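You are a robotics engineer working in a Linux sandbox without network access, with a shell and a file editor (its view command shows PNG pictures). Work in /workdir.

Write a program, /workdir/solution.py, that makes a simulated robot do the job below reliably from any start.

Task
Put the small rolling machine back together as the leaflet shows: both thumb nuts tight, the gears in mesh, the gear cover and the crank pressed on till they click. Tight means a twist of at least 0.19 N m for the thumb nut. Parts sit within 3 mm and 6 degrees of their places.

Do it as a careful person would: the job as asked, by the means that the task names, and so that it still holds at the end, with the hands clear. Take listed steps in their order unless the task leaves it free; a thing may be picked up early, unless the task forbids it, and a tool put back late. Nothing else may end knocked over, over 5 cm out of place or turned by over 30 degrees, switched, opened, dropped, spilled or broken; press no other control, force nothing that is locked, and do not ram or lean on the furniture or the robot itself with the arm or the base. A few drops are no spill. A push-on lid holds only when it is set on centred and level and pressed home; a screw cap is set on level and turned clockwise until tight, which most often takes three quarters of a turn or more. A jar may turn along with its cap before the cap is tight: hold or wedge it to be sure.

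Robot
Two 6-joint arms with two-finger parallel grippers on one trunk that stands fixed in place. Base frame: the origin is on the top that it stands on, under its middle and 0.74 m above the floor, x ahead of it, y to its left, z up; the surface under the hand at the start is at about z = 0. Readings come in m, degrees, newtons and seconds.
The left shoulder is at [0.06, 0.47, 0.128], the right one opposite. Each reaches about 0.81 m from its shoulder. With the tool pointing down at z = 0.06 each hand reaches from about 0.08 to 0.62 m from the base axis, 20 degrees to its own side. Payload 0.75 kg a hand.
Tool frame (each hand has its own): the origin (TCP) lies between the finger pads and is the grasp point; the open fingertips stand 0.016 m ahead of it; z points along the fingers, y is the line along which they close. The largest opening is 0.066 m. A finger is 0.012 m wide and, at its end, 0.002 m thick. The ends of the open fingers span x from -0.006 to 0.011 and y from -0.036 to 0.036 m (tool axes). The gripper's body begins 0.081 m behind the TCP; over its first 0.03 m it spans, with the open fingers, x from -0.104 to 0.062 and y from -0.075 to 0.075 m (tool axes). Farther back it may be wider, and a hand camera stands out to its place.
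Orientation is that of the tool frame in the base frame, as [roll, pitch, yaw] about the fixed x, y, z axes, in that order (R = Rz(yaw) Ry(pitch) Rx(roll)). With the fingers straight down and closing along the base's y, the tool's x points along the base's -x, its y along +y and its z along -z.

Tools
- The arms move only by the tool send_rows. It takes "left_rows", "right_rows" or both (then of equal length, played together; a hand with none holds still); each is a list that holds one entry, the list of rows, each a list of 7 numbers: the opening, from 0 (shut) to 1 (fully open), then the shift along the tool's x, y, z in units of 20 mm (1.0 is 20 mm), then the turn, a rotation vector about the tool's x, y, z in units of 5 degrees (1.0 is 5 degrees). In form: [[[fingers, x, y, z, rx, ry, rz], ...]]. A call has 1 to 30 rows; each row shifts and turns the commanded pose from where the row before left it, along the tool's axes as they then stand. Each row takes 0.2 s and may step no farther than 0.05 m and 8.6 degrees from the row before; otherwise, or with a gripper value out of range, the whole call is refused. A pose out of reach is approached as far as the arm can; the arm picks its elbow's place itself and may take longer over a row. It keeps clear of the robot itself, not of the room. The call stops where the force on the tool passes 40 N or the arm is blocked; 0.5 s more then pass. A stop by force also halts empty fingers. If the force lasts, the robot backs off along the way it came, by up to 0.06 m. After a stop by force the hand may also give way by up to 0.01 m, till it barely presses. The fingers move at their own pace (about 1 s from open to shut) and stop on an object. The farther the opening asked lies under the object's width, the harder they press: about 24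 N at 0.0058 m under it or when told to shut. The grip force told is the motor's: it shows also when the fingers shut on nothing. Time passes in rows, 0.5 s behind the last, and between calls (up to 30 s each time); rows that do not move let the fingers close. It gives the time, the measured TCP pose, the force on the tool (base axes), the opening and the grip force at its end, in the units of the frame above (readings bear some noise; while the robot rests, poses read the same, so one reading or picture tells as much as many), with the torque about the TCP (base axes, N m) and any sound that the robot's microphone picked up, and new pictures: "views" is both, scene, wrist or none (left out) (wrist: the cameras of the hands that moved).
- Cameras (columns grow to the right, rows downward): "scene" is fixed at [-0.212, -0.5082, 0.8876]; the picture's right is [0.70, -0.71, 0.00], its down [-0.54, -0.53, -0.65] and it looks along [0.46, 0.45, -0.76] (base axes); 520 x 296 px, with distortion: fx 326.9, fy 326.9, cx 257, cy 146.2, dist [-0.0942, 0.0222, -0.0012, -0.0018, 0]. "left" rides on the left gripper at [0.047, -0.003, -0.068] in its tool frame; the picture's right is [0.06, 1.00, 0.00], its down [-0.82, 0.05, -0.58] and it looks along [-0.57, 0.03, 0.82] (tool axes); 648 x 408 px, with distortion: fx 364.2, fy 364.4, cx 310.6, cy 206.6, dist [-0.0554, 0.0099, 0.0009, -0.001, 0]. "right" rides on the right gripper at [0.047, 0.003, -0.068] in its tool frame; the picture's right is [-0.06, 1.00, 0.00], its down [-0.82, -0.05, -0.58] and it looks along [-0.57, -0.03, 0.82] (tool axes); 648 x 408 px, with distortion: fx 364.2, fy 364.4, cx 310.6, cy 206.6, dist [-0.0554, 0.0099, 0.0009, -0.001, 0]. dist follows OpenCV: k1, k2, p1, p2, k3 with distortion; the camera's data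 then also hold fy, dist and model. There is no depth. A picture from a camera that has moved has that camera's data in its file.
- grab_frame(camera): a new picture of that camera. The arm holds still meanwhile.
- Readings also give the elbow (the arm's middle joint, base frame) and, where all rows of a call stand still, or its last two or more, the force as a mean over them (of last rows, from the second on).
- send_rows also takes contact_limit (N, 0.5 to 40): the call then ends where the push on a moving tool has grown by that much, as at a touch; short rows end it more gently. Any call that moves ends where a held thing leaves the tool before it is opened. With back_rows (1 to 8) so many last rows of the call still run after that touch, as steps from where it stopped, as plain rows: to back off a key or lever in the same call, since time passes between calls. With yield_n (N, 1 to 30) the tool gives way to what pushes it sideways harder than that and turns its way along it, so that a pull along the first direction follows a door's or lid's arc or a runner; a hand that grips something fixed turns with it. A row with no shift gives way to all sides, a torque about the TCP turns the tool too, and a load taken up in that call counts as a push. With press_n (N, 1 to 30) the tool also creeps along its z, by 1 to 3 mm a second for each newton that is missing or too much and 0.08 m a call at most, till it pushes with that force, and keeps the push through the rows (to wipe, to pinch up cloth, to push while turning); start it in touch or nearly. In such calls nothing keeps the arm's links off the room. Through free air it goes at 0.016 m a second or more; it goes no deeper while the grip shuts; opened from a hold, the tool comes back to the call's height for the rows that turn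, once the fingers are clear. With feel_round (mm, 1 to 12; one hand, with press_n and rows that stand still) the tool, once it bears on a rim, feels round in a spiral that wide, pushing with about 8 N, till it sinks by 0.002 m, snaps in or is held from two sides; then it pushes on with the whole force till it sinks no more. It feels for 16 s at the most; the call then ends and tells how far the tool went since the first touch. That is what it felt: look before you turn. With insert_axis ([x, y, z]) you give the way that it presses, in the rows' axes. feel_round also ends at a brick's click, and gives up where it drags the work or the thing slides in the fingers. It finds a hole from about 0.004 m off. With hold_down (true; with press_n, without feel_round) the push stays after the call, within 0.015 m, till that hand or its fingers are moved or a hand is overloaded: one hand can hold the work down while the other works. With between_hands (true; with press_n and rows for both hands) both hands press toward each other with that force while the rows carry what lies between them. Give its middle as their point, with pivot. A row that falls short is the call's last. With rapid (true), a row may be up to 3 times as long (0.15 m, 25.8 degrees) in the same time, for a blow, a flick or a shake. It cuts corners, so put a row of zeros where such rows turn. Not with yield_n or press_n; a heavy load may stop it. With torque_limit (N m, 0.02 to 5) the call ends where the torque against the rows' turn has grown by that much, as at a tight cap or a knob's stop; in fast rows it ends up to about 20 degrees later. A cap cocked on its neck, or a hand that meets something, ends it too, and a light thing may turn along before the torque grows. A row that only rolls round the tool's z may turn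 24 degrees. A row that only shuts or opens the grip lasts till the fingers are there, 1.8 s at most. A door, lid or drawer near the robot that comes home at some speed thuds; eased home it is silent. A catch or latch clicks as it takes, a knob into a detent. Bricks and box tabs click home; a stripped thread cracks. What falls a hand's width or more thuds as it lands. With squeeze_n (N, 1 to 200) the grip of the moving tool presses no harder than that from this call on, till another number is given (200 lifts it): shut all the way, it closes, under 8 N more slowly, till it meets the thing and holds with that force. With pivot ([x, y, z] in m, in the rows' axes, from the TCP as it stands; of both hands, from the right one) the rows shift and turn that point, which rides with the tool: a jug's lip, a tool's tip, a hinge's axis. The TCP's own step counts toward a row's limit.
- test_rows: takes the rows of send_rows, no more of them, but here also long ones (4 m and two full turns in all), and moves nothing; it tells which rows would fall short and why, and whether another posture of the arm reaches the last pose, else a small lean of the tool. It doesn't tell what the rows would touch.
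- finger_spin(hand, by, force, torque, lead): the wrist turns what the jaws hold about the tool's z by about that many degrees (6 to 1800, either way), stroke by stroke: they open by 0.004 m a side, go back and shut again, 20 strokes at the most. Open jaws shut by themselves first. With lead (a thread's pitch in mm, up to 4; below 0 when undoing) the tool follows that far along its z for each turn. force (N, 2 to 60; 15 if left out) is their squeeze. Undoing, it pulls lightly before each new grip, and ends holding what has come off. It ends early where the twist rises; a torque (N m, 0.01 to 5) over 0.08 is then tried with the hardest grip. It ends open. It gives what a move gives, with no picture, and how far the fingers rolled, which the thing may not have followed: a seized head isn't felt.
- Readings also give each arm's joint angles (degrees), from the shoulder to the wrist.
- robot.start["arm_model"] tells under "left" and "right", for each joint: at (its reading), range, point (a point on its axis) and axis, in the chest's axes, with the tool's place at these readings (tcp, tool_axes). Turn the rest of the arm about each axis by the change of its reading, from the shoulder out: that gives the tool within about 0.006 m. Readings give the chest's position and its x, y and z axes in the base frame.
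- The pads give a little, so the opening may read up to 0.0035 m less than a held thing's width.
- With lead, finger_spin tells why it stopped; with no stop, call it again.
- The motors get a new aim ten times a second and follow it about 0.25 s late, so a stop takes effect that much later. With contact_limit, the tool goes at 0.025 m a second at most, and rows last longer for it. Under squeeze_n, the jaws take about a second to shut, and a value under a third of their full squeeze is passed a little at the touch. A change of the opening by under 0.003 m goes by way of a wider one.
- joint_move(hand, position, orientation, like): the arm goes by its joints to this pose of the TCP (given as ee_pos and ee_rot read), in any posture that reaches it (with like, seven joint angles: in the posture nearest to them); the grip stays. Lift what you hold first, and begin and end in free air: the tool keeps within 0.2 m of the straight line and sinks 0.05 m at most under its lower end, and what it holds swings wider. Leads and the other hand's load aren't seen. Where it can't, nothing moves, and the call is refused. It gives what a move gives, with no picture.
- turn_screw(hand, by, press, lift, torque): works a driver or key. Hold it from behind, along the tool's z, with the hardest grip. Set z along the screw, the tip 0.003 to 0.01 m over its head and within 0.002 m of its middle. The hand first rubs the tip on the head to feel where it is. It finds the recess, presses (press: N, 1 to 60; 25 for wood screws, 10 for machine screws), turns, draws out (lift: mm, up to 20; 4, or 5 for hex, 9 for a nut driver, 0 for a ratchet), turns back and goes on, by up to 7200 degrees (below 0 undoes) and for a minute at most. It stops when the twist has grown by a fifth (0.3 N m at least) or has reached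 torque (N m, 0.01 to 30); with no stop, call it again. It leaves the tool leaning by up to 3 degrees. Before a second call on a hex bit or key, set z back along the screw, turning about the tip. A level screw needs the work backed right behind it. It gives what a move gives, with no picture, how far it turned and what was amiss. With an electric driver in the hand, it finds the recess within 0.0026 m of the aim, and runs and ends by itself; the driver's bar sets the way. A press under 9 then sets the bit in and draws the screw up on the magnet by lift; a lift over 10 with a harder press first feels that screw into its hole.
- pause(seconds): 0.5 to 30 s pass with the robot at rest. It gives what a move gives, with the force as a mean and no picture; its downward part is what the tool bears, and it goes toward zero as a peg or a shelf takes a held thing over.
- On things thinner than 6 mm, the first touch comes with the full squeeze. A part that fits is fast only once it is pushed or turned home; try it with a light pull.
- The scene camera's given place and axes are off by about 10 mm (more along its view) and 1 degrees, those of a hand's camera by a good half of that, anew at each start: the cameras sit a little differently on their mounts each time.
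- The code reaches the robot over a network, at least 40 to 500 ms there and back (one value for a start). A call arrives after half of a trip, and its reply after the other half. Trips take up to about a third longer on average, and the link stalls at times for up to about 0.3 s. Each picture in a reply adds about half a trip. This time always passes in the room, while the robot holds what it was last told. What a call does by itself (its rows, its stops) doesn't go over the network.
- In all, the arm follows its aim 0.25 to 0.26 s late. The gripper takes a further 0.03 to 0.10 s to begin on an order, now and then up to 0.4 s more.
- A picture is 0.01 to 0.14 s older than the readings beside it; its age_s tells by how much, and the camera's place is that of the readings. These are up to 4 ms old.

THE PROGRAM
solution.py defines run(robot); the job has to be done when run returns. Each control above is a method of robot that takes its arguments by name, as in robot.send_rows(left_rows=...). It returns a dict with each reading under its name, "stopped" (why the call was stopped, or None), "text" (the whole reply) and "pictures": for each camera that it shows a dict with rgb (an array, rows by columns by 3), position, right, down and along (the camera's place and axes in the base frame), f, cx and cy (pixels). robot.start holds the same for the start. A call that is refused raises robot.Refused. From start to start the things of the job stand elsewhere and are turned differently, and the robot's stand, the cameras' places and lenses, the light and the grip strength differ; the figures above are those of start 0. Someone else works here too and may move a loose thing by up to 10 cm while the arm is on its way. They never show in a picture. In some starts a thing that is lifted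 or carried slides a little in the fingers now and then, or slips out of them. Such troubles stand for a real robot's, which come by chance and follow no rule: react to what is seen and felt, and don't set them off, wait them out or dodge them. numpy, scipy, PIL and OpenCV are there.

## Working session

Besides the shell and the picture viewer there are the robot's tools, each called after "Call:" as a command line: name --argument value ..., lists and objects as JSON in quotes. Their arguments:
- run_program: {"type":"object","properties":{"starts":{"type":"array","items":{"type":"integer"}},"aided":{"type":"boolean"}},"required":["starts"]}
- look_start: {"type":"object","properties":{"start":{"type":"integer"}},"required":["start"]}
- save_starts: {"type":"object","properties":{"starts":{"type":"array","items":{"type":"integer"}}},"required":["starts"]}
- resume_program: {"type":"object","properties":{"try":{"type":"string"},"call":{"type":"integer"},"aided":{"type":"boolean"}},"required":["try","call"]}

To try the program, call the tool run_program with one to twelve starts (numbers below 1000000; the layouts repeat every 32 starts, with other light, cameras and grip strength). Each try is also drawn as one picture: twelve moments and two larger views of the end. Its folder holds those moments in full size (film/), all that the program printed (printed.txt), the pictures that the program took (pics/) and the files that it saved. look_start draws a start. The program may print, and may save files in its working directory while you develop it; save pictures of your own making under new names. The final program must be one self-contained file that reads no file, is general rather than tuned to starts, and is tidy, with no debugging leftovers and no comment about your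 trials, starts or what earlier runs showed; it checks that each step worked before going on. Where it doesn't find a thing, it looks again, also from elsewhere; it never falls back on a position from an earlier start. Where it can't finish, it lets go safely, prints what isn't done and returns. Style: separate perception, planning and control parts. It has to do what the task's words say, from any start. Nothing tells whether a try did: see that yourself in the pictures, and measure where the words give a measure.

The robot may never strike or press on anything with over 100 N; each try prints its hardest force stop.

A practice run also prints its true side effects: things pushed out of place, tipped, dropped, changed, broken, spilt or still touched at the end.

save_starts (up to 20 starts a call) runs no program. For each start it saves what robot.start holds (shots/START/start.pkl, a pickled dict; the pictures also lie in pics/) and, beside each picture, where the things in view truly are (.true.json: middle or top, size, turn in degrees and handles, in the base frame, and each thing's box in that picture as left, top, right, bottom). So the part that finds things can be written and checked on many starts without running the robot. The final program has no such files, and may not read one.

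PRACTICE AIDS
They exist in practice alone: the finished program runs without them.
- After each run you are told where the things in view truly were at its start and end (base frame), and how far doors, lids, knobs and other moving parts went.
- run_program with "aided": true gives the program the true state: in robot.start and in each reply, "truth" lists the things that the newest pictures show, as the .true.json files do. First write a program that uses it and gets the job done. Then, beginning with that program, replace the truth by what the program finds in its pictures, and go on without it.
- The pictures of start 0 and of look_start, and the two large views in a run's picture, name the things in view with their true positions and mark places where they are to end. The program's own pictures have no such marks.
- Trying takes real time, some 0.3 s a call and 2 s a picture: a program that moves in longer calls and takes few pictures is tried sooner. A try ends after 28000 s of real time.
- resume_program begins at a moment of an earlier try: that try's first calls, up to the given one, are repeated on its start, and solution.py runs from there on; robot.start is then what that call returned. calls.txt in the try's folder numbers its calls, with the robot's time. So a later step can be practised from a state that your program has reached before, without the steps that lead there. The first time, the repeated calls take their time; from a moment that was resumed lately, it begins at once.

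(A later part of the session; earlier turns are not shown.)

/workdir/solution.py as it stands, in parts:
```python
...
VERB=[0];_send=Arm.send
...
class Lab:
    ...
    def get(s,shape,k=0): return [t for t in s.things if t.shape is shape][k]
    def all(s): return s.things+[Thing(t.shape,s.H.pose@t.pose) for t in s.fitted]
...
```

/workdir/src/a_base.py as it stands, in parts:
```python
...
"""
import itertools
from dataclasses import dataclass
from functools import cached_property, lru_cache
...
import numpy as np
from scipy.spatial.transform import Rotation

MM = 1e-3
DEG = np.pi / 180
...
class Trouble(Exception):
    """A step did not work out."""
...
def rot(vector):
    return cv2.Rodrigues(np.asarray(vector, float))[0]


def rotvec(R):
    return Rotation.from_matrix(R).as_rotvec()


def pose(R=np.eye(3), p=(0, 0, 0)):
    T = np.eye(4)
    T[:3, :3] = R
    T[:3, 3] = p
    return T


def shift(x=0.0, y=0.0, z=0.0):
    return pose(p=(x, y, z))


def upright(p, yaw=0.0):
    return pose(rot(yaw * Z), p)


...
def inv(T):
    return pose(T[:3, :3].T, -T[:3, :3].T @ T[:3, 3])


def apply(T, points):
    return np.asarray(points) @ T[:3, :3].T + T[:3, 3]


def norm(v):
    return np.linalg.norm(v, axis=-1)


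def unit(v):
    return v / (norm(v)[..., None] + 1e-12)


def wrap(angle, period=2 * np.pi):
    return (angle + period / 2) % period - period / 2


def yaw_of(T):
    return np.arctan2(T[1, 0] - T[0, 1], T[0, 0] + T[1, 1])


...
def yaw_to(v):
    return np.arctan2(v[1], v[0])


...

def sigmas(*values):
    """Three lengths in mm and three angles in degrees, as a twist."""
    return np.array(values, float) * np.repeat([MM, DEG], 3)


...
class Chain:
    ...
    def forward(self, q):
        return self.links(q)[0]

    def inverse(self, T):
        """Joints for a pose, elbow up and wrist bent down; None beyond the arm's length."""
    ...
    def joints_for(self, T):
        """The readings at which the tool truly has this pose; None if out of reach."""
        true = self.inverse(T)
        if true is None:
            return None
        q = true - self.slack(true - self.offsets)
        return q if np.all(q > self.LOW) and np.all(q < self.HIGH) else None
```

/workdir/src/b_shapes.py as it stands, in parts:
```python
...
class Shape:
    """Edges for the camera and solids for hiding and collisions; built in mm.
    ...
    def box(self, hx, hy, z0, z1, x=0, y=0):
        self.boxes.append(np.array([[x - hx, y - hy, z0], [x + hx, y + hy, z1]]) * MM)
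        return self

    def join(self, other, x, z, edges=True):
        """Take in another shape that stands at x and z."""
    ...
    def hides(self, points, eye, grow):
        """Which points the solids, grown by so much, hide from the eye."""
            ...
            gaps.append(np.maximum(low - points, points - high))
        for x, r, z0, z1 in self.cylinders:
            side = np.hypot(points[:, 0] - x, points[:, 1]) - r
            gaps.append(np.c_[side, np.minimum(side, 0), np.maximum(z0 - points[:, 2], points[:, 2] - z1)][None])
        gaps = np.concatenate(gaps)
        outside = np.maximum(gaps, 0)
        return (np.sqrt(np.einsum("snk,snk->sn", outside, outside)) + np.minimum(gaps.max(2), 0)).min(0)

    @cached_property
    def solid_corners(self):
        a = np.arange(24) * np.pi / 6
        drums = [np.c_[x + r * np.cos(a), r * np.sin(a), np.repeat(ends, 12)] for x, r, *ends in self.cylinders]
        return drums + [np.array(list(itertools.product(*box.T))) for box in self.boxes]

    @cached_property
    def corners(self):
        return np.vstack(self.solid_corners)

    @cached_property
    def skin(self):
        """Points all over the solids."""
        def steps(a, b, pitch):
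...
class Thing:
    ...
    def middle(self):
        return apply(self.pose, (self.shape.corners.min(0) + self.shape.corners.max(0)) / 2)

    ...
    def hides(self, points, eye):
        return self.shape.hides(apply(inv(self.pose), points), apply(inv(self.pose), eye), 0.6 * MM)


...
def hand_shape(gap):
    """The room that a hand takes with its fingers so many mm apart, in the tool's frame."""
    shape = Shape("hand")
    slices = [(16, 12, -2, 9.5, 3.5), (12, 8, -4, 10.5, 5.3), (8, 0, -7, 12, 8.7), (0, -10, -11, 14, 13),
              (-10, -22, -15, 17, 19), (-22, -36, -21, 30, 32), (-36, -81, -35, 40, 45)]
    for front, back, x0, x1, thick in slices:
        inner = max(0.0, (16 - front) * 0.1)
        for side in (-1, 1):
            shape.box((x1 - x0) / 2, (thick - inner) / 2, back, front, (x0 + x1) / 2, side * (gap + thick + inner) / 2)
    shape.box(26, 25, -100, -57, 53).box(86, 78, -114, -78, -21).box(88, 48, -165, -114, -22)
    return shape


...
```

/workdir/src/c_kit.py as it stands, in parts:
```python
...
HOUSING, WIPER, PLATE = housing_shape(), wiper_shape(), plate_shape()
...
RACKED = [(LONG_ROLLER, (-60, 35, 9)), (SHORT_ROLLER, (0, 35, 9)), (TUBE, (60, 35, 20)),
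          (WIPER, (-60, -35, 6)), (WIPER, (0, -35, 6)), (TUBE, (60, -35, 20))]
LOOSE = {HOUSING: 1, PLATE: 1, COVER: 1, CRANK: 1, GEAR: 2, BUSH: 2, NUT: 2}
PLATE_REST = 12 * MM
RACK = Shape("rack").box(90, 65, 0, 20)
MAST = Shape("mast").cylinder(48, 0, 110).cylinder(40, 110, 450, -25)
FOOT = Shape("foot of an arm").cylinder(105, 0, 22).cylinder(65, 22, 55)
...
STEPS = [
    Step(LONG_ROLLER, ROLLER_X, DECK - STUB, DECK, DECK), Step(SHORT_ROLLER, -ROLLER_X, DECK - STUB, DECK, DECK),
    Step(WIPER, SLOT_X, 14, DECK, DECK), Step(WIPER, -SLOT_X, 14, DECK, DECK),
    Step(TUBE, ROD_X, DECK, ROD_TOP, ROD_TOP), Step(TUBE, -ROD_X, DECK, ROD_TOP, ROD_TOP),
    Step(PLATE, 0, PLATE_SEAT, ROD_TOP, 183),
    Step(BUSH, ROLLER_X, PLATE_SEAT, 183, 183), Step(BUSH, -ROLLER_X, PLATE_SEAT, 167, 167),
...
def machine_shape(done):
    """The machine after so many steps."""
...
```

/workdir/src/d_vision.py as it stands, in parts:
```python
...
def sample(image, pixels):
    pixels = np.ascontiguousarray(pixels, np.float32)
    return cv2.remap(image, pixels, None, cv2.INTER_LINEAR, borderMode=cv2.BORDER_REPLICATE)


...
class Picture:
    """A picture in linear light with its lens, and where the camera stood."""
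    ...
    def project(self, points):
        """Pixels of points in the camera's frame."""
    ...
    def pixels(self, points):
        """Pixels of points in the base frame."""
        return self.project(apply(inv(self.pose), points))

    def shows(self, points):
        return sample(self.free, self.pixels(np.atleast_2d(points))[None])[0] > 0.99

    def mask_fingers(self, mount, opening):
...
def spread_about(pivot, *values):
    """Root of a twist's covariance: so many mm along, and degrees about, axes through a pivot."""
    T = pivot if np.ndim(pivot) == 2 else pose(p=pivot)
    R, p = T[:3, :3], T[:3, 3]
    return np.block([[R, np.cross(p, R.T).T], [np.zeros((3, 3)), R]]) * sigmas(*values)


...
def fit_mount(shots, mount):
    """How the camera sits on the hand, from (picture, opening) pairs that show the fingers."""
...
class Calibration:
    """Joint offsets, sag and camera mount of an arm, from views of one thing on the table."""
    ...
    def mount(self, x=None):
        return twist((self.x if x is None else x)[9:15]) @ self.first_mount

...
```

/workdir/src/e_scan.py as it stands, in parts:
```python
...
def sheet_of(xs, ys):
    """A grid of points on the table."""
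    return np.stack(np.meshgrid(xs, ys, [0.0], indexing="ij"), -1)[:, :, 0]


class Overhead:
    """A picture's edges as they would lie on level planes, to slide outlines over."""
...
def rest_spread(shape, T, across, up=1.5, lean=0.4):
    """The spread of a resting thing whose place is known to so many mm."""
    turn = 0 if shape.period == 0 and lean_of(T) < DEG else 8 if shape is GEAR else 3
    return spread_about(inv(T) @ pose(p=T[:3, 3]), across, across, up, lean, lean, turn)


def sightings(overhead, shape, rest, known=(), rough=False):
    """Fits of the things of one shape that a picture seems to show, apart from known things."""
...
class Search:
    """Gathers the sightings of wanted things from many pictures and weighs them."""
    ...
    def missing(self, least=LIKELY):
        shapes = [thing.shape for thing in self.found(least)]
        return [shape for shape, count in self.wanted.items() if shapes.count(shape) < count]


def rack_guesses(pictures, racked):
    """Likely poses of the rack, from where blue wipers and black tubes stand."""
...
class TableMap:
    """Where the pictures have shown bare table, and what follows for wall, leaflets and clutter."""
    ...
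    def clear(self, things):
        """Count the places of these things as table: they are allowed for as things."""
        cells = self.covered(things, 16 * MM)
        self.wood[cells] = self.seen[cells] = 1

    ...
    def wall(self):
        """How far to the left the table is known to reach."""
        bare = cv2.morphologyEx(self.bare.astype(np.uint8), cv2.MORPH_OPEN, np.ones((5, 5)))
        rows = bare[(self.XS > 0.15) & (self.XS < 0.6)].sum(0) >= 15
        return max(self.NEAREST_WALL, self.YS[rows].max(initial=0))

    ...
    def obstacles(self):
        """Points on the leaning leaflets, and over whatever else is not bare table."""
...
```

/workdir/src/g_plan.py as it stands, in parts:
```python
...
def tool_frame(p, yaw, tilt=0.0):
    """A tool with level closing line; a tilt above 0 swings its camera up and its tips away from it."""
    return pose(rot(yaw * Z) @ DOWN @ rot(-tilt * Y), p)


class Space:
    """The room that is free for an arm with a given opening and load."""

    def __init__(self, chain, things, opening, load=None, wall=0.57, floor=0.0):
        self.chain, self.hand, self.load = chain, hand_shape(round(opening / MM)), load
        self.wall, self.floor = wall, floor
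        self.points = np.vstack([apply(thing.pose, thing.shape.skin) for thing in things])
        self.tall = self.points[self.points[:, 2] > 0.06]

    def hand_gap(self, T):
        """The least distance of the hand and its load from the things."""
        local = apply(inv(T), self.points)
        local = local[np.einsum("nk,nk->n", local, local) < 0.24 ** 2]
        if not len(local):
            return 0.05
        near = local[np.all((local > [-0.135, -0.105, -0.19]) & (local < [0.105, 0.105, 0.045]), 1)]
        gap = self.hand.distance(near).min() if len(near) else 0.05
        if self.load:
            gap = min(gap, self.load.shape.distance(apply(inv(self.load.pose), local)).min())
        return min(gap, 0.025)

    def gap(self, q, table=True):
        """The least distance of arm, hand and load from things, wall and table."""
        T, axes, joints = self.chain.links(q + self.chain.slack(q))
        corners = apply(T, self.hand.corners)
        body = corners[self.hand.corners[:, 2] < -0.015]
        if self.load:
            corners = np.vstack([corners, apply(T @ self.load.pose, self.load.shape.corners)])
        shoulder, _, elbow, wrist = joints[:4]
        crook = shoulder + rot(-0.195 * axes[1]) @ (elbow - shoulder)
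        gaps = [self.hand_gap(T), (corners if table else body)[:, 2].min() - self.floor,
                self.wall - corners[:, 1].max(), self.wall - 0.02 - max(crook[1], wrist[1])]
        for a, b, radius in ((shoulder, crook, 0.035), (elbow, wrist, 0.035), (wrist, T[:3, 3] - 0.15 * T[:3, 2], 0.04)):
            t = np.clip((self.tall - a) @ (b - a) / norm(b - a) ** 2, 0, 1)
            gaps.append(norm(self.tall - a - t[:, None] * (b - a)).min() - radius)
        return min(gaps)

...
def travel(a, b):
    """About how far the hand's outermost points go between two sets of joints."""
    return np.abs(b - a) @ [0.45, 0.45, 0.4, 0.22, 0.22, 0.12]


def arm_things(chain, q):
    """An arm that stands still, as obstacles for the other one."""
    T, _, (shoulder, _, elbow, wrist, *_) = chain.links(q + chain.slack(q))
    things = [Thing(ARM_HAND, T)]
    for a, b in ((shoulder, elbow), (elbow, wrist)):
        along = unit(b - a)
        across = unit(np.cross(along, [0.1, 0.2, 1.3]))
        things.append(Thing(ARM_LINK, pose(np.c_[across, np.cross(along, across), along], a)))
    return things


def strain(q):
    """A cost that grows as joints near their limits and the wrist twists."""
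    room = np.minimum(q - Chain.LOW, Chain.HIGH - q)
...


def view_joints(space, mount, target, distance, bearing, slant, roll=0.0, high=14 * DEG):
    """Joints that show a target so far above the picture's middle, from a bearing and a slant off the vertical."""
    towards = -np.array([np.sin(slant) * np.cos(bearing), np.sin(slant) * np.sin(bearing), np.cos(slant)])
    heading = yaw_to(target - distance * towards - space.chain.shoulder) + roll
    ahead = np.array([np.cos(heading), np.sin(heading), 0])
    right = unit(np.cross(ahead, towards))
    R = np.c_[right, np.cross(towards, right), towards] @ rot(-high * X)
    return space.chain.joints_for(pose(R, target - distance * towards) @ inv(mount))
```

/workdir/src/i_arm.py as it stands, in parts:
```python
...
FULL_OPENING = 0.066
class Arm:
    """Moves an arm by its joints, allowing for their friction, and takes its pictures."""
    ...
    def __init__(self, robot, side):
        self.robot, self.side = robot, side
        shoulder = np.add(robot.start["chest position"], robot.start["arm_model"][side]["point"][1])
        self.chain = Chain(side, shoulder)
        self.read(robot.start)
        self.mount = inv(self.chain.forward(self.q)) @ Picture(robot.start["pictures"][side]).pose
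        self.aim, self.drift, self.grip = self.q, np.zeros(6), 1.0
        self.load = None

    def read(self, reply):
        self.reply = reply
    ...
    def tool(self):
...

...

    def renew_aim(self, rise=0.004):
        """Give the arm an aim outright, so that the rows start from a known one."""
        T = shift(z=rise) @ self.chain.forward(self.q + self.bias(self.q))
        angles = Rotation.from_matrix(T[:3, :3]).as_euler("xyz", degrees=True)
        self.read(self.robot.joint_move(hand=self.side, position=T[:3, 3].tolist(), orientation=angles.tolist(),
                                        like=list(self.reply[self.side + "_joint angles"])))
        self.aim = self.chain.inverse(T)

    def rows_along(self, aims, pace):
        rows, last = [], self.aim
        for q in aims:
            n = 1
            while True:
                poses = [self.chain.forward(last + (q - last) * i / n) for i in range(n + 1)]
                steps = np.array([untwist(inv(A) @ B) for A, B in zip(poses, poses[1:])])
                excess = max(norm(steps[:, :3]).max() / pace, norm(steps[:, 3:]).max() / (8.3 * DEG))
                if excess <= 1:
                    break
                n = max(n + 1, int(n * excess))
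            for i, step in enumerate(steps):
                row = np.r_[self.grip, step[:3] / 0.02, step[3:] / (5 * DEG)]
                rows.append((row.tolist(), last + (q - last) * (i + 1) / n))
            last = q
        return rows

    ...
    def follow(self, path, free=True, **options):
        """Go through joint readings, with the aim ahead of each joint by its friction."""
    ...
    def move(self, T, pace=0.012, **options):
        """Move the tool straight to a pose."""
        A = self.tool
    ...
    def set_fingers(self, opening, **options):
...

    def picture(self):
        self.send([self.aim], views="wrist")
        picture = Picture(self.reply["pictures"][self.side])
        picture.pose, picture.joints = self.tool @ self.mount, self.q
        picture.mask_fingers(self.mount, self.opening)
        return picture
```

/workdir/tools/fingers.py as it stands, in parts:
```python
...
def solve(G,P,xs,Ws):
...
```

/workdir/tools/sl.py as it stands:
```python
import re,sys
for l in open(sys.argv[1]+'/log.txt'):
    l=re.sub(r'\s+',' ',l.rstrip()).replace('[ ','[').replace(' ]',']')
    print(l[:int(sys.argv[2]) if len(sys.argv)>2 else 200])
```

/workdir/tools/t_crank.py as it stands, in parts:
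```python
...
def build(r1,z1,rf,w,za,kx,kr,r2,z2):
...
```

View /workdir/v/a.png

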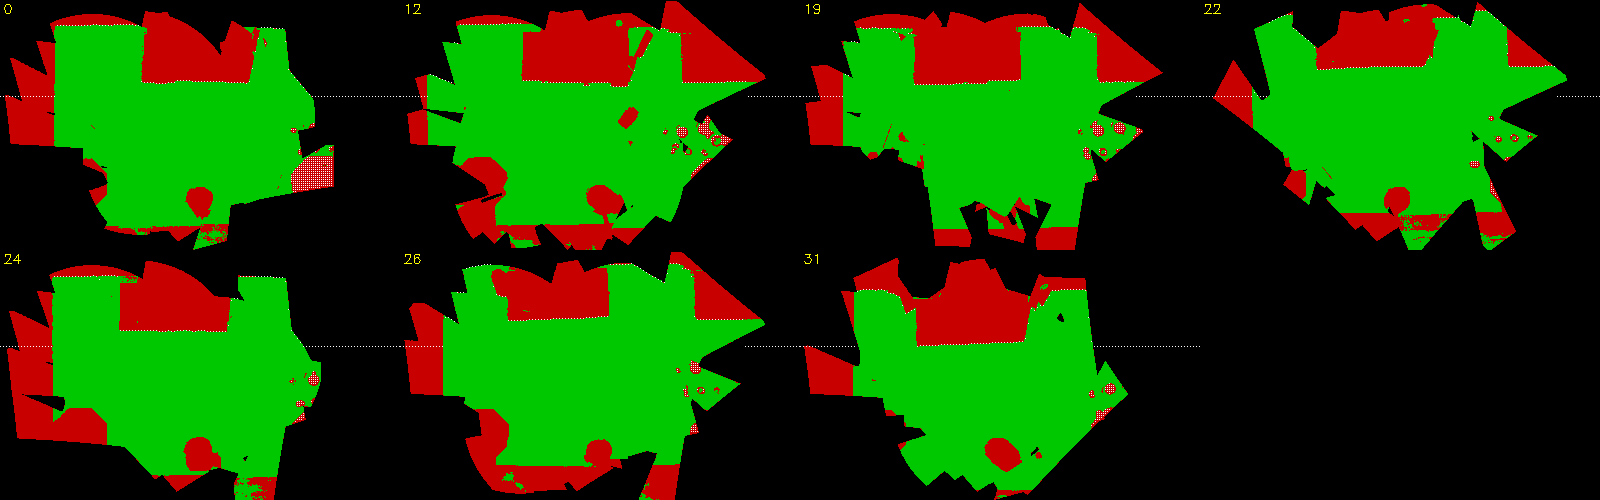

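```bash
cd /workdir
cat > src/f_bench.py <<'E'


class Bench:
    """What is known of the table and the things on it."""

    FOG = 0.185

    def __init__(self, shoulders):
        self.fixtures = [Thing(MAST, np.eye(4))] + [Thing(FOOT, shift(x, y)) for x, y, _ in shoulders]
        self.parts, self.machine, self.rack = [], None, None
        self.table = TableMap()
        self.floor = self.FOG
        self.read_map()

    def read_map(self):
        self.table.clear(self.things())
        self.wall, self.clutter = self.table.wall(), self.table.obstacles()

    def things(self, *skip):
        return [thing for thing in self.fixtures + self.parts + [self.machine, self.rack] if thing and thing not in skip]

    def near(self, thing):
        """The things that may hide this one."""
        return [other for other in self.things(thing) if other.distance(thing.middle) < 0.15]

    def points(self, *skip):
        return np.vstack([self.clutter] + [thing.skin for thing in self.things(*skip)])
E
python - <<'E'
s=open('/workdir/src/g_plan.py').read()
s=s.replace('''    def __init__(self, chain, things, opening, load=None, wall=0.57, floor=0.0):
        self.chain, self.hand, self.load = chain, hand_shape(round(opening / MM)), load
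        self.wall, self.floor = wall, floor
        self.points = np.vstack([apply(thing.pose, thing.shape.skin) for thing in things])
        self.tall = self.points[self.points[:, 2] > 0.06]
''','''    def __init__(self, chain, points, wall, floor, opening, load=None):
        self.chain, self.hand, self.load = chain, hand_shape(round(opening / MM)), load
        self.points, self.wall, self.floor = points, wall, floor
        self.tree = cKDTree(points)
''')
s=s.replace('''        local = apply(inv(T), self.points)
        local = local[np.einsum("nk,nk->n", local, local) < 0.24 ** 2]
        if not len(local):
            return 0.05
        near = local[np.all((local > [-0.135, -0.105, -0.19]) & (local < [0.105, 0.105, 0.045]), 1)]
        gap = self.hand.distance(near).min() if len(near) else 0.05
        if self.load:
            gap = min(gap, self.load.shape.distance(apply(inv(self.load.pose), local)).min())
        return min(gap, 0.025)
''','''        gap = self.FAR
        for shape, place in [(self.hand, T)] + ([(self.load.shape, T @ self.load.pose)] if self.load else []):
            low, high = shape.bounds + [[-self.FAR], [self.FAR]]
            offsets = self.points - apply(place, (low + high) / 2)
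            local = offsets[np.einsum("nk,nk->n", offsets, offsets) < norm(high - low) ** 2 / 4] @ place[:3, :3]
            local = local[np.all(np.abs(local) < (high - low) / 2, 1)] + (low + high) / 2
            if len(local):
                gap = min(gap, shape.distance(local).min())
        return gap

    def line_gap(self, a, b):
        """The least distance of a line from the things."""
        return self.tree.query(np.linspace(a, b, int(norm(b - a) / 0.015) + 2), distance_upper_bound=0.08)[0].min()
''')
s=s.replace('''            t = np.clip((self.tall - a) @ (b - a) / norm(b - a) ** 2, 0, 1)
            gaps.append(norm(self.tall - a - t[:, None] * (b - a)).min() - radius)
''','''            gaps.append(self.line_gap(a, b) - radius)
''')
s=s.replace('''    """The room that is free for an arm with a given opening and load."""
''','''    """The room that is free for an arm with a given opening and load."""

    FAR = 0.025
''')
s=s.replace('''def arm_things(chain, q):
    """An arm that stands still, as obstacles for the other one."""''','''def arm_points(chain, q):
    """An arm that stands still, as an obstacle for the other one."""''').replace('''a)))
    return things
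''','''a)))
    return np.vstack([thing.skin for thing in things])
''')
a=s.index('def view_joints')
s=s[:a]+'''def view_joints(chain, mount, target, distance, bearing, slant, roll):
    """Joints that show a target a little above the picture's middle, clear of the fingers.

    The camera stands at a slant off the vertical, on a bearing counted from that of the shoulder.
    """
    bearing += yaw_to(chain.shoulder - target)
    towards = -np.array([np.sin(slant) * np.cos(bearing), np.sin(slant) * np.sin(bearing), np.cos(slant)])
    eye = target - distance * towards
    right = unit(np.cross(rot((yaw_to(eye - chain.shoulder) + roll) * Z)[:, 0], towards))
    R = np.c_[right, np.cross(towards, right), towards] @ rot(-14 * DEG * X)
    return chain.joints_for(pose(R, eye) @ inv(mount))


def plan_view(space, mount, target, distance, bearing, slant):
    """Joints for a clear view of a target, as near to the wished one as may be; None if there are none."""
    changes = itertools.product((0, 0.03, 0.06, 0.1, 0.16), (0, 0.4, -0.4, 1.2, -1.2, np.pi), (0, -0.25, 0.25, 0.5),
                                (0, 0.6, -0.6, 1.2, -1.2, 2, -2, 3))
    best, least = None, np.inf
    for cost, (farther, aside, lower, roll) in sorted((np.abs(c) @ [8, 0.7, 2, 0.2], c) for c in changes):
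        if cost > least:
            break
        q = view_joints(space.chain, mount, target, distance + farther, bearing + aside, slant + lower, roll)
        if q is None or cost + strain(q) > least or space.gap(q) < 18 * MM:
            continue
        eye = (space.chain.true_pose(q) @ mount)[:3, 3]
        if space.line_gap(target + 0.03 * unit(eye - target), eye) > 12 * MM:
            best, least = q, cost + strain(q)
    return best


class Coverage:
    """Chooses views that show what has not been looked at, the likeliest places first."""

    def __init__(self, cells, weights, arms):
        self.cells, self.weights = cells, weights / weights.sum()
        self.views = []
        targets = sheet_of(np.arange(-0.04, 0.62, 0.11), np.arange(-0.44, 0.6, 0.11)).reshape(-1, 3)
        angles = (0, 0, 0), (0, 0.55, 0), (np.pi, 0.4, 0), (1.6, 0.45, 0), (-1.6, 0.45, 0), (0, 0.1, 1.5), (0, 0.1, -1.5)
        for arm, target, view in itertools.product(arms, targets, angles):
            q = view_joints(arm.chain, arm.mount, target, 0.35 + 0.06 * view[1], *view)
            if q is not None and strain(q) < 1:
                self.views.append((arm, q, self.shown(arm.preview(q))))

    def shown(self, picture):
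        return picture.shows(self.cells) & (norm(self.cells - picture.pose[:3, 3]) < 0.45)

    def add(self, picture, things):
        shown = self.shown(picture)
        for thing in things:
            shown[shown] &= ~thing.hides(self.cells[shown], picture.pose[:3, 3])
        self.weights[shown] *= 0.2

    def next_view(self, active):
        """(gain, arm, joints) of the best view that is left, which is then spent."""
        gains = [self.weights[shown].sum() * (1 if arm is active else 0.5) / (1 + travel(arm.q, q))
                 for arm, q, shown in self.views]
        arm, q, shown = self.views.pop(np.argmax(gains))
        return self.weights[shown].sum(), arm, q
'''
open('/workdir/src/g_plan.py','w').write(s)

s=open('/workdir/src/a_base.py').read()
s=s.replace('import itertools\n','import copy\nimport itertools\n').replace('from scipy.spatial.transform','from scipy.spatial import cKDTree\nfrom scipy.spatial.transform')
open('/workdir/src/a_base.py','w').write(s)

s=open('/workdir/src/b_shapes.py').read()
s=s.replace('''    @cached_property
    def skin(self):''','''    @cached_property
    def bounds(self):
        return np.array([self.corners.min(0), self.corners.max(0)])

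    @cached_property
    def skin(self):''').replace('(self.shape.corners.min(0) + self.shape.corners.max(0)) / 2','self.shape.bounds.mean(0)')
s=s.replace('''    slices = [(16, 12, -2, 9.5, 3.5), (12, 8, -4, 10.5, 5.3), (8, 0, -7, 12, 8.7), (0, -10, -11, 14, 13),
              (-10, -22, -15, 17, 19), (-22, -36, -21, 30, 32), (-36, -81, -35, 40, 45)]
''','''    slices = [(16, 12, -2, 9.5, 3.5), (12, 7, -4, 10.5, 5.5), (7, 0, -7, 12, 8.7), (0, -8, -10, 13.5, 12),
              (-8, -16, -13, 15, 15), (-16, -23, -15, 17, 19), (-23, -36, -21, 30, 32), (-36, -81, -35, 40, 45)]
''')
open('/workdir/src/b_shapes.py','w').write(s)

s=open('/workdir/src/d_vision.py').read()
s=s.replace('''        return sample(self.free, self.pixels(np.atleast_2d(points))[None])[0] > 0.99
''','''        local = apply(inv(self.pose), np.atleast_2d(points))
        return (sample(self.free, self.project(local)[None])[0] > 0.99) & (local[:, 2] > 0.5 * norm(local))
''')
open('/workdir/src/d_vision.py','w').write(s)

s=open('/workdir/src/c_kit.py').read()
s=s.replace('''RACK = Shape("rack").box(90, 65, 0, 20)
''','''REST = Shape("rest").box(6, 40, 0, 11, 34).box(6, 40, 0, 11, -34)
RACK = Shape("rack").box(90, 65, 0, 20).box(3, 3, 20, 40, 60, 35).box(3, 3, 20, 40, 60, -35)
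''')
open('/workdir/src/c_kit.py','w').write(s)

s=open('/workdir/src/i_arm.py').read()
a=s.index('    def renew_aim');b=s.index('    def rows_along')
s=s[:a]+'''    def take_aim(self):
        """Give the arm an aim outright, a little up and drawn in, so that the rows start from a known one."""
        here = self.chain.forward(self.q)
        for back in (0.0, 0.03, 0.06, 0.09, 0.12):
            T = pose(p=0.025 * Z + back * unit((self.chain.shoulder - here[:3, 3]) * [1, 1, 0])) @ here
            aim = self.chain.inverse(T)
            if aim is not None and aim[2] > 45 * DEG:
                angles = Rotation.from_matrix(T[:3, :3]).as_euler("xyz", degrees=True)
                self.read(self.robot.joint_move(hand=self.side, position=T[:3, 3].tolist(), orientation=angles.tolist(),
                                                like=list(self.reply[self.side + "_joint angles"])))
                self.aim = aim
                return

'''+s[b:]
s=s.replace('''        self.load = None

''','''        self.load, self.last_picture = None, None

''',1)
a=s.index('    def picture(self):')
s=s[:a]+'''    def picture(self):
        self.send([self.aim], views="wrist")
        picture = self.last_picture = Picture(self.reply["pictures"][self.side])
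        picture.pose, picture.joints = self.tool @ self.mount, self.q
        picture.mask_fingers(self.mount, self.opening)
        return picture

    def preview(self, q):
        """The last picture's frame, moved to where the camera stands at these joints."""
        picture = copy.copy(self.last_picture)
        picture.pose = self.chain.true_pose(q) @ self.mount
        return picture
'''
open('/workdir/src/i_arm.py','w').write(s)
E
cat > src/j_crew.py <<'E'


# ---------------------------------------------------------------------------
# Control: both arms at the bench, moving about and looking
# ---------------------------------------------------------------------------

class Crew:
    """The two arms, of which one works at a time while the other stands aside."""

    def __init__(self, robot):
        self.left, self.right = self.arms = Arm(robot, "left"), Arm(robot, "right")
        self.bench = Bench([arm.chain.shoulder for arm in self.arms])
        self.active = None

    def other(self, arm):
        return self.right if arm is self.left else self.left

    @staticmethod
    def parked(arm):
        return arm.joints_for(tool_frame([0.32, 0.43 * arm.chain.sign, 0.28], -0.15 * arm.chain.sign))

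    def space(self, arm, *skip, opening=None, loaded=True):
        """The room that an arm has once the other one stands aside."""
        other = self.other(arm)
        aside = arm_points(other.chain, self.parked(other) if self.active is other else other.q)
        return Space(arm.chain, np.vstack([self.bench.points(*skip), aside]), self.bench.wall, self.bench.floor,
                     opening or arm.opening, arm.load if loaded else None)

    def go(self, arm, q):
        if self.active is self.other(arm):
            self.park(self.active)
        self.active = arm
        for _ in range(3):
            route = self.space(arm).route(arm.q, q)
            if route is None:
                raise Trouble("there is no free way for the %s arm" % arm.side)
            stopped = arm.follow(route)
            if not stopped:
                return
            say("go stopped", stopped)  #dev
            arm.move(shift(z=0.02) @ arm.tool)
        raise Trouble("the %s arm is held up: %s" % (arm.side, stopped))

    def park(self, arm):
        self.go(arm, self.parked(arm))
        self.active = None

    def look(self, arm, target, distance, bearing=0.0, slant=0.3, skip=None):
        """A picture of a target; None if the arm has no view of it."""
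        space = self.space(arm)
        q = plan_view(space, self.space(arm, skip), arm.mount, target, distance, bearing, slant)
        if q is None:
            return None
        self.go(arm, q)
        return arm.picture()

    def sweep(self, coverage, take_in, enough, most):
        """Take the views of a coverage in turn until enough has been seen, or so many were taken."""
        while most and coverage.views:
            gain, arm, q = coverage.next_view(self.active)
            if enough(gain):
                return
            if self.space(arm).gap(q) > 18 * MM:
                self.go(arm, q)
                picture = arm.picture()
                take_in(picture)
                coverage.add(picture, self.bench.things())
                say("sweep", arm.side, "%.3f" % gain)  #dev
                most -= 1


def table_cells():
    """Points all over the part of the table that the arms can work on."""
    cells = sheet_of(np.arange(-0.08, 0.56, 0.015), np.arange(-0.42, 0.7, 0.015)).reshape(-1, 3)
    return cells[norm(np.abs(cells) - [0.06, 0.47, 0]) > 0.11]


def resting(shape):
    return [shift(z=PLATE_REST if shape is PLATE else 0.0)]


class Survey:
    """The first look round: calibrates both arms, finds the parts and maps the table."""

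    VIEWS = (0.3, 0, 0.2), (0.3, 1.4, 0.5), (0.3, -1.4, 0.5), (0.3, 3.1, 0.4), (0.3, 0, 0.55), (0.27, 0, 0)

    def __init__(self, crew):
        self.crew, self.bench = crew, crew.bench
        self.pictures = {arm: [] for arm in crew.arms}

    def run(self):
        crew = self.crew
        for arm in (crew.right, crew.left):
            arm.take_aim()
        crew.park(crew.right)
        for arm in crew.arms:
            self.find_mount(arm)
        self.calibrate(crew.left, HOUSING, np.array([0.24, 0.12, 0]))
        plate = self.find_landmark(crew.left, PLATE, np.array([0.34, -0.04, 0]), rough=False)
        self.align(plate, self.calibrate(crew.right, PLATE, plate[:3, 3]))
        self.take_stock()

    @staticmethod
    def find_mount(arm):
        shots = []
        for opening in (0.03, 0.008, FULL_OPENING):
            arm.set_fingers(opening)
            arm.picture()
            shots.append((Picture(arm.reply["pictures"][arm.side]), arm.opening))
        arm.mount = fit_mount(shots, arm.mount)

    def find_landmark(self, arm, shape, near, rough):
        """The pose of a large thing, looked for round a likely place."""
        cells, found = table_cells(), []

        def take_in(picture):
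            found.extend(fit for fit in sightings(Overhead(picture), shape, resting(shape)[0], rough=rough)
                         if fit.support > 0.75)

        self.crew.sweep(Coverage(cells, np.exp(-norm(cells - near) / 0.06), [arm]), take_in, lambda _: found, 12)
        if not found:
            raise Trouble("the %s was not found" % shape.name)
        return upright(found[0].pose[:3, 3] * [1, 1, 0], yaw_of(found[0].pose)) @ resting(shape)[0]

    def calibrate(self, arm, shape, near):
        """Learn an arm's errors from views all round one thing; gives that thing's pose."""
        for _ in range(3):
            calibration = Calibration(arm.chain, arm.mount, self.find_landmark(arm, shape, near, rough=True))
            pictures = []
            for distance, bearing, slant in self.VIEWS:
                landmark = Thing(shape, calibration.landmark())
                picture = self.crew.look(arm, landmark.middle * [1, 1, 0.6], distance + 0.03 * (shape is PLATE),
                                         bearing, slant)
                if picture is None:
                    continue
                spread = calibration.spread(arm.q) if calibration.views else \
                    spread_about(inv(landmark.pose) @ picture.pose, 10, 10, 8, 2.5, 2.5, 4)
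                fit = locate(picture, shape, landmark.pose, spread)
                if fit.support > 0.65:
                    calibration.add(arm.q, inv(picture.pose) @ fit.pose, fit.information)
                    arm.mount = calibration.mount()
                    pictures.append(picture)
            if len(pictures) >= 4:
                self.pictures[arm] = pictures
                say("calibrated", arm.side, len(pictures), calibration.x[:9] / DEG)  #dev
                return calibration.landmark()
        raise Trouble("the %s arm could not be calibrated" % arm.side)

    def align(self, by_left, by_right):
        """Correct both waists so that the arms agree on where one thing lies."""
        left, right = (np.cross(Z, T[:3, 3] - arm.chain.shoulder)[:2] for arm, T in zip(self.crew.arms, (by_left, by_right)))
        turns = np.linalg.solve(np.c_[left, -right], (by_right - by_left)[:2, 3])
        say("align", turns / DEG, "yaw left", wrap(yaw_of(by_left) + turns[0] - yaw_of(by_right) - turns[1], np.pi) / DEG)  #dev
        if np.abs(turns).max() < 4.5 * DEG:
            for arm, turn in zip(self.crew.arms, turns):
                arm.chain.offsets = arm.chain.offsets - arm.chain.sign * turn * np.eye(6)[0]

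    def take_stock(self):
        crew, bench = self.crew, self.bench
        search, pictures = Search(LOOSE, resting), []
        cells = table_cells()
        cells = np.vstack([cells, cells[(cells[:, 1] > 0.1) & (cells[:, 1] < 0.58) & (cells[:, 0] > 0.05)][::2] + 0.08 * Z])
        coverage = Coverage(cells, np.ones(len(cells)), crew.arms)

        def take_in(picture):
            search.add(picture)
            pictures.append(picture)

        for arm, earlier in self.pictures.items():
            for picture in earlier:
                picture.pose = arm.chain.true_pose(picture.joints) @ arm.mount
                take_in(picture)
                coverage.add(picture, bench.things())
        crew.sweep(coverage, take_in, lambda gain: gain < 0.02 and not search.missing(), 24)
        found = search.found()
        for thing in found:
            thing.pose = upright(thing.pose[:3, 3] * [1, 1, 0], yaw_of(thing.pose)) @ resting(thing.shape)[0]
        if HOUSING in search.missing():
            raise Trouble("the housing was not found")
        bench.machine = next(thing for thing in found if thing.shape is HOUSING)
        bench.parts = [thing for thing in found if thing.shape is not HOUSING]
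        bench.fixtures += [Thing(REST, shift(z=-PLATE_REST) @ part.pose) for part in found if part.shape is PLATE]
        for _ in range(4):
            if find_rack(crew, pictures, RACKED):
                break
            crew.sweep(coverage, take_in, lambda _: False, 3)
        else:
            raise Trouble("the rack was not found")
        for picture in pictures:
            bench.table.add(picture, bench.things())
        bench.read_map()
        bench.floor = 0.0


def find_rack(crew, pictures, racked):
    """Find the rack by the parts in it and enter both; tells whether that worked."""
    bench = crew.bench
    for guess in rack_guesses(pictures, racked):
        things = [Thing(shape, guess @ pose(p=np.array(place) * MM)) for shape, place in racked]
        picture = crew.look(crew.left, apply(guess, 0.08 * Z), 0.32, slant=0.35)
        pictures += [picture] if picture else []
        seen = []
        for thing, (_, place) in zip(things, racked):
            others = [other for other in things if other is not thing] + [Thing(RACK, guess)]
            views = sorted(pictures, key=lambda view: -view.shows(thing.skin).mean())[:3]
            fit = max((locate(view, thing.shape, thing.pose, rest_spread(thing.shape, thing.pose, 5, 1), others)
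                       for view in views), key=lambda fit: fit.support * min(fit.count, 80))
            if fit.support > 0.6:
                thing.pose = upright([*fit.pose[:2, 3], thing.pose[2, 3]], yaw_of(guess))
                seen.append((np.array(place[:2]) * MM, fit.pose[:2, 3]))
        say("rack", six(guess), len(seen))  #dev
        if len(seen) >= max(len(racked) - 1, 1):
            bench.rack = Thing(RACK, level_fit(*map(np.array, zip(*seen))) if len(seen) > 2 else guess)
            for thing in things:
                thing.pose = upright(thing.pose[:3, 3], yaw_of(bench.rack.pose))
            bench.parts += things
            return True
    return False
E
python - <<'E'
s=open('/workdir/src/a_base.py').read()
s=s.replace('''def sigmas(''','''def level_fit(model, seen):
    """The pose on the table that best carries points in x and y onto others."""
    a, b = (points @ [1, 1j] for points in (model, seen))
    turn = np.angle(np.vdot(a - a.mean(), b - b.mean()))
    origin = b.mean() - np.exp(1j * turn) * a.mean()
    return upright((origin.real, origin.imag, 0), turn)


def sigmas(''')
open('/workdir/src/a_base.py','w').write(s)
s=open('/workdir/src/g_plan.py').read()
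s=s.replace('''def plan_view(space, mount, target, distance, bearing, slant):
    """Joints for a clear view of a target, as near to the wished one as may be; None if there are none."""''','''def plan_view(space, screens, mount, target, distance, bearing, slant):
    """Joints for a view of a target past the screens, as near to the wished one as may be; None if there are none."""''')
s=s.replace('''        if space.line_gap(target + 0.03 * unit(eye - target), eye) > 12 * MM:
''','''        if not any(thing.hides(target + 0.01 * np.array([X, Y, -X, -Y]), eye).any() for thing in screens):
''')
open('/workdir/src/g_plan.py','w').write(s)
s=open('/workdir/src/j_crew.py').read()
s=s.replace('''slant=0.3, skip=None):''','''slant=0.3, screens=()):''').replace('''        space = self.space(arm)
        q = plan_view(space, self.space(arm, skip), arm.mount''','''        q = plan_view(self.space(arm), screens, arm.mount''')
open('/workdir/src/j_crew.py','w').write(s)
E
cat > tools/build.py <<'E'
import sys,glob
parts=[open(f).read() for f in sorted(glob.glob('/workdir/src/*.py'))]
s=''.join(parts)
if len(sys.argv)==1: s=''.join(l for l in s.splitlines(True) if not l.rstrip().endswith('#dev'))
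for extra in sys.argv[1:]: s+='\n\n'+open(f'/workdir/x/{extra}.py').read()
compile(s,'solution.py','exec');open('/workdir/solution.py','w').write(s);print(len(s.splitlines()),'lines')
E
cat > x/pk.py <<'E'
import pickle,io,types
def _shapes():
    d={v.name:v for v in list(globals().values()) if isinstance(v,Shape)}
    for k in range(len(STEPS)+1): machine_shape(k).key=f'machine{k}';d[f'machine{k}']=machine_shape(k)
    return d
SHAPES=_shapes()
def key(sh): return getattr(sh,'key',sh.name)
class Pk(pickle.Pickler):
    def persistent_id(s,o):
        if isinstance(o,Shape): return ('shape',key(o)) if key(o) in SHAPES else ('none',0)
        if isinstance(o,type) and globals().get(o.__name__) is o and o.__module__==Shape.__module__: return ('class',o.__name__)
        if type(o).__name__=='Tap': return ('robot',0)
        if isinstance(o,Step): return ('step',[i for i,t in enumerate(STEPS) if t is o][0])
    def reducer_override(s,o):
        if isinstance(o,Picture): return (object.__new__,(Picture,),{k:(v.astype(np.uint8) if k=='free' else v) for k,v in o.__dict__.items() if k in('size','focal','centre','lens','pose','free','joints')})
        if isinstance(o,Arm): return (object.__new__,(Arm,),o.__dict__|dict(reply={k:v for k,v in o.reply.items() if k!='pictures'}))
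        return NotImplemented
def dump(o,path):
    import gzip
    with gzip.open(path,'wb',1) as f: Pk(f).dump(o)
def load(path,robot=None):
    import gzip
    class U(pickle.Unpickler):
        def persistent_load(s,p): return SHAPES[p[1]] if p[0]=='shape' else globals()[p[1]] if p[0]=='class' else robot if p[0]=='robot' else STEPS[p[1]] if p[0]=='step' else None
    return U(gzip.open(path,'rb')).load()
E
cat > x/dev.py <<'E'
import time,os,traceback
cv2.setNumThreads(1)
np.set_printoptions(precision=2,suppress=True,linewidth=220)
LOGF=open('log.txt','w');T0=time.time();TAP=[None];SHOTS=[];VERB=[0]
def say(*a): print(TAP[0].n if TAP[0] else 0,*a,file=LOGF,flush=True)
class Tap:
    def __init__(s,robot): s.r=robot;s.start=robot.start;s.Refused=robot.Refused;s.n=0;s.truth=list(robot.start.get('truth',[]));TAP[0]=s;s.clock=0
    def __getattr__(s,k):
        f=getattr(s.r,k)
        def g(**kw):
            d=f(**kw);s.n+=1;s.clock=d.get('clock',s.clock)
            if d.get('truth'): s.truth=d['truth']
            extra=[l for l in d['text'].split('\n') if not l.startswith(('clock','left_','right_','chest','left joints','right joints','stops so far'))]
            if extra: say('   #',k,' | '.join(extra)[:400])
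            return d
        return g
def six(D): return np.r_[D[:3,3]/MM,rotvec(D[:3,:3])/DEG]
_send=Arm.send
def send(s,aims,*a,**k):
    q0=s.q;c0=s.aim;r=_send(s,aims,*a,**k)
    if VERB[0]: say('    ',s.side[0],len(aims),'daim',(aims[-1]-c0)/DEG,'dq',(s.q-q0)/DEG,'lead',(s.aim-s.q)/DEG,'p',s.tool[:3,3]/MM,'F',s.force)
    return r
Arm.send=send
_picture=Arm.picture
def picture(s):
    p=_picture(s);d=s.reply['pictures'][s.side];p.shot=dict(i=len(SHOTS),data={k:v for k,v in d.items() if k!='rgb'},jpg=cv2.imencode('.jpg',p.rgb,[1,96,cv2.IMWRITE_JPEG_SAMPLING_FACTOR,cv2.IMWRITE_JPEG_SAMPLING_FACTOR_444])[1],q=s.q,side=s.side,pose=p.pose,tool=s.tool,opening=s.opening,n=s.robot.n,truth=s.robot.truth,fits=[],tag='');SHOTS.append(p.shot);return p
Arm.picture=picture
_locate=locate;QUIET=('sightings','<genexpr>','fit_mount')
def locate(p,shape,guess,spread,others=()):
    f=_locate(p,shape,guess,spread,others);who=sys._getframe(1).f_code.co_name
    if hasattr(p,'shot') and who not in QUIET:
        p.shot['fits'].append((key(shape),guess,f.pose,spread,[(key(t.shape),t.pose) for t in others]));p.shot['tag']=who
        say('   loc',p.shot['i'],who,key(shape),round(f.support,2),f.count,six(inv(guess)@f.pose).round(1))
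    return f
import sys
def keep(obj,name):
    dump((obj,TAP[0].n,TAP[0].truth),f'state_{TAP[0].n}.gz');say('STATE',name,'clock %.0f wall %.0f cpu %.0f'%(TAP[0].clock,time.time()-T0,time.process_time()))
def finish(): pickle.dump(SHOTS,open('shots.pkl','wb'));say('END clock %.0f wall %.0f cpu %.0f'%(TAP[0].clock,time.time()-T0,time.process_time()))
def true_pose(t): return upright([*t['centre'][:2],t['foot_top_z'][0]],t['yaw']*DEG)@shift(-.0327*(t['name']=='crank'))
E
cat > x/e9.py <<'E'
def run(robot):
    crew=Crew(Tap(robot))
    try:
        Survey(crew).run();keep(crew,'survey');b=crew.bench
        T=[t for s in SHOTS for t in s['truth'] if 'centre' in t]
        e=[(p.shape.name,min([norm(true_pose(t)[:2,3]-p.pose[:2,3])/MM for t in T if t['name']==p.shape.name],default=999)) for p in b.parts+[b.machine]]
        say('RESULT',len(e),'worst %s %.0f'%max(e,key=lambda a:a[1]),'median %.0f'%np.median([a[1] for a in e]),'wall %.3f'%b.wall,'shots',len(SHOTS))
    except Exception: say('RESULT',traceback.format_exc())
    finally: finish()
E
python tools/build.py pk dev e9
```

```text
1753 lines
```

Call:
run_program --starts '[3,19]' --aided true

```text
start 3: the program ran to its end; ended at 66 s after 39 calls; force stops 0; side effects: none; picture: runs/032_start3/film.png
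truly, at the start (base frame, m): end housing middle [0.109, 0.181, 0.078], turned -26.0 degrees; long roller middle [0.274, 0.41, 0.093], turned -99.0 degrees; short roller middle [0.265, 0.35, 0.085], turned -99.0 degrees; side plate middle [0.389, -0.097, 0.015], turned -100.0 degrees; blue wiper middle [0.205, 0.421, 0.066], turned -99.0 degrees; spacer tube middle [0.255, 0.291, 0.075], turned -99.0 degrees; nylon bush middle [0.212, 0.209, 0.007], turned 42.0 degrees; brass gear middle [0.126, -0.062, 0.005], turned -22.0 degrees; blue wiper middle [0.196, 0.361, 0.066], turned -99.0 degrees; spacer tube middle [0.186, 0.302, 0.075], turned -99.0 degrees; nylon bush middle [0.415, 0.06, 0.007], turned -10.0 degrees; brass gear middle [0.302, -0.088, 0.005], turned -103.0 degrees; thumb nut middle [0.361, 0.125, 0.009], turned -131.0 degrees; thumb nut middle [0.16, 0.003, 0.009], turned 96.0 degrees; gear cover middle [0.207, 0.061, 0.013], turned 173.0 degrees; crank middle [0.331, 0.037, 0.018], turned 56.0 degrees
truly, at the end (base frame, m): end housing middle [0.109, 0.181, 0.078], turned -26.0 degrees; long roller middle [0.274, 0.41, 0.093], turned -99.0 degrees; short roller middle [0.265, 0.35, 0.085], turned -99.0 degrees; side plate middle [0.389, -0.097, 0.015], turned -100.0 degrees; spacer tube middle [0.255, 0.291, 0.075], turned -99.0 degrees; nylon bush middle [0.212, 0.209, 0.007], turned 42.0 degrees; brass gear middle [0.126, -0.062, 0.005], turned -22.0 degrees; nylon bush middle [0.415, 0.06, 0.007], turned -10.0 degrees; brass gear middle [0.302, -0.088, 0.005], turned -103.0 degrees; thumb nut middle [0.361, 0.125, 0.009], turned -131.0 degrees; thumb nut middle [0.16, 0.003, 0.009], turned 96.0 degrees; gear cover middle [0.207, 0.061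, 0.013], turned 173.0 degrees; crank middle [0.331, 0.037, 0.018], turned 56.0 degrees; clear barrel middle [0.29, -0.51, 0.056], turned -90.0 degrees; knurled head middle [0.28, -0.43, 0.011], turned -90.0 degrees; teal end cap middle [0.27, -0.365, 0.008], turned 90.0 degrees

start 19: the program ran to its end; ended at 120 s after 66 calls; force stops 0; side effects: none; picture: runs/032_start19/film.png
truly, at the start (base frame, m): end housing middle [0.399, 0.272, 0.078], turned 95.0 degrees; long roller middle [0.276, 0.414, 0.093], turned -109.0 degrees; short roller middle [0.256, 0.357, 0.085], turned -109.0 degrees; side plate middle [0.398, 0.005, 0.015], turned -84.0 degrees; blue wiper middle [0.209, 0.433, 0.066], turned -109.0 degrees; spacer tube middle [0.236, 0.3, 0.075], turned -109.0 degrees; nylon bush middle [0.367, 0.137, 0.007], turned 28.0 degrees; brass gear middle [0.234, -0.191, 0.005], turned -86.0 degrees; blue wiper middle [0.19, 0.38, 0.066], turned -109.0 degrees; spacer tube middle [0.17, 0.323, 0.075], turned -109.0 degrees; nylon bush middle [0.186, 0.109, 0.007], turned -76.0 degrees; brass gear middle [0.14, 0.089, 0.005], turned -113.0 degrees; thumb nut middle [0.117, -0.123, 0.009], turned -152.0 degrees; thumb nut middle [0.182, 0.215, 0.009], turned 96.0 degrees; gear cover middle [0.253, -0.003, 0.013], turned 52.0 degrees; crank middle [0.278, 0.15, 0.018], turned -105.0 degrees
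truly, at the end (base frame, m): end housing middle [0.399, 0.272, 0.078], turned 95.0 degrees; long roller middle [0.276, 0.414, 0.093], turned -109.0 degrees; short roller middle [0.256, 0.357, 0.085], turned -109.0 degrees; side plate middle [0.398, 0.005, 0.015], turned -84.0 degrees; blue wiper middle [0.209, 0.433, 0.066], turned -109.0 degrees; spacer tube middle [0.236, 0.3, 0.075], turned -109.0 degrees; nylon bush middle [0.367, 0.137, 0.007], turned 28.0 degrees; brass gear middle [0.234, -0.191, 0.005], turned -86.0 degrees; blue wiper middle [0.19, 0.38, 0.066], turned -109.0 degrees; spacer tube middle [0.17, 0.323, 0.075], turned -109.0 degrees; nylon bush middle [0.186, 0.109, 0.007], turned -76.0 degrees; brass gear middle [0.14, 0.089, 0.005], turned -113.0 degrees; thumb nut middle [0.117, -0.123, 0.009], turned -152.0 degrees; thumb nut middle [0.182, 0.215, 0.009], turned 96.0 degrees; gear cover middle [0.253, -0.003, 0.013], turned 52.0 degrees; crank middle [0.278, 0.15, 0.018], turned -105.0 degrees
```

```bash
cd /workdir && python tools/sl.py runs/032_start3 150 | tail -32; python tools/sl.py runs/032_start19 150 | grep -v loc
```

```text
17 sweep left 0.825
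19 sweep left 0.242
21 sweep left 0.075
23 sweep left 0.046
25 sweep left 0.022
27 sweep left 0.013
29 sweep left 0.015
31 sweep left 0.007
33 sweep left 0.008
35 sweep left 0.006
37 sweep left 0.005
39 sweep left 0.006
39 RESULT Traceback (most recent call last):
 File "solution.py", line 1748, in run
 Survey(crew).run();keep(crew,'survey');b=crew.bench
 ~~~~~~~~~~~~~~~~^^
 File "solution.py", line 1554, in run
 self.calibrate(crew.left, HOUSING, np.array([0.24, 0.12, 0]))
 ~~~~~~~~~~~~~~^^^^^^^^^^^^^^^^^^^^^^^^^^^^^^^^^^^^^^^^^^^^^^^
 File "solution.py", line 1584, in calibrate
 calibration = Calibration(arm.chain, arm.mount, self.find_landmark(arm, shape, near, rough=True))
 ~~~~~~~~~~~~~~~~~~^^^^^^^^^^^^^^^^^^^^^^^^^^^^^^
 File "solution.py", line 1578, in find_landmark
 raise Trouble("the %s was not found" % shape.name)
<run_path>.Trouble: the end housing was not found

39 END clock 66 wall 39 cpu 6
17 sweep left 0.824
19 sweep left 0.234
31 calibrated left 6 [-0.17 0.01 0.05 2.23 1.57 -0.08 -0.09 0. -0.05]
33 sweep left 0.722
36 sweep right 0.729
48 calibrated right 6 [0.62 0.24 0.39 -3.53 -0.68 0.81 0.03 0.03 0.11]
48 align [0.63 0.87] yaw left -0.8048681000144762
50 sweep right 0.138
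52 sweep right 0.113
54 sweep right 0.061
57 sweep left 0.101
59 sweep left 0.041
61 sweep left 0.053
63 sweep left 0.034
66 rack [215. 363. 0. -0. -0. -108.] 6
66 RESULT 16 worst nylon bush 8 median 6 wall 0.628 shots 30
```

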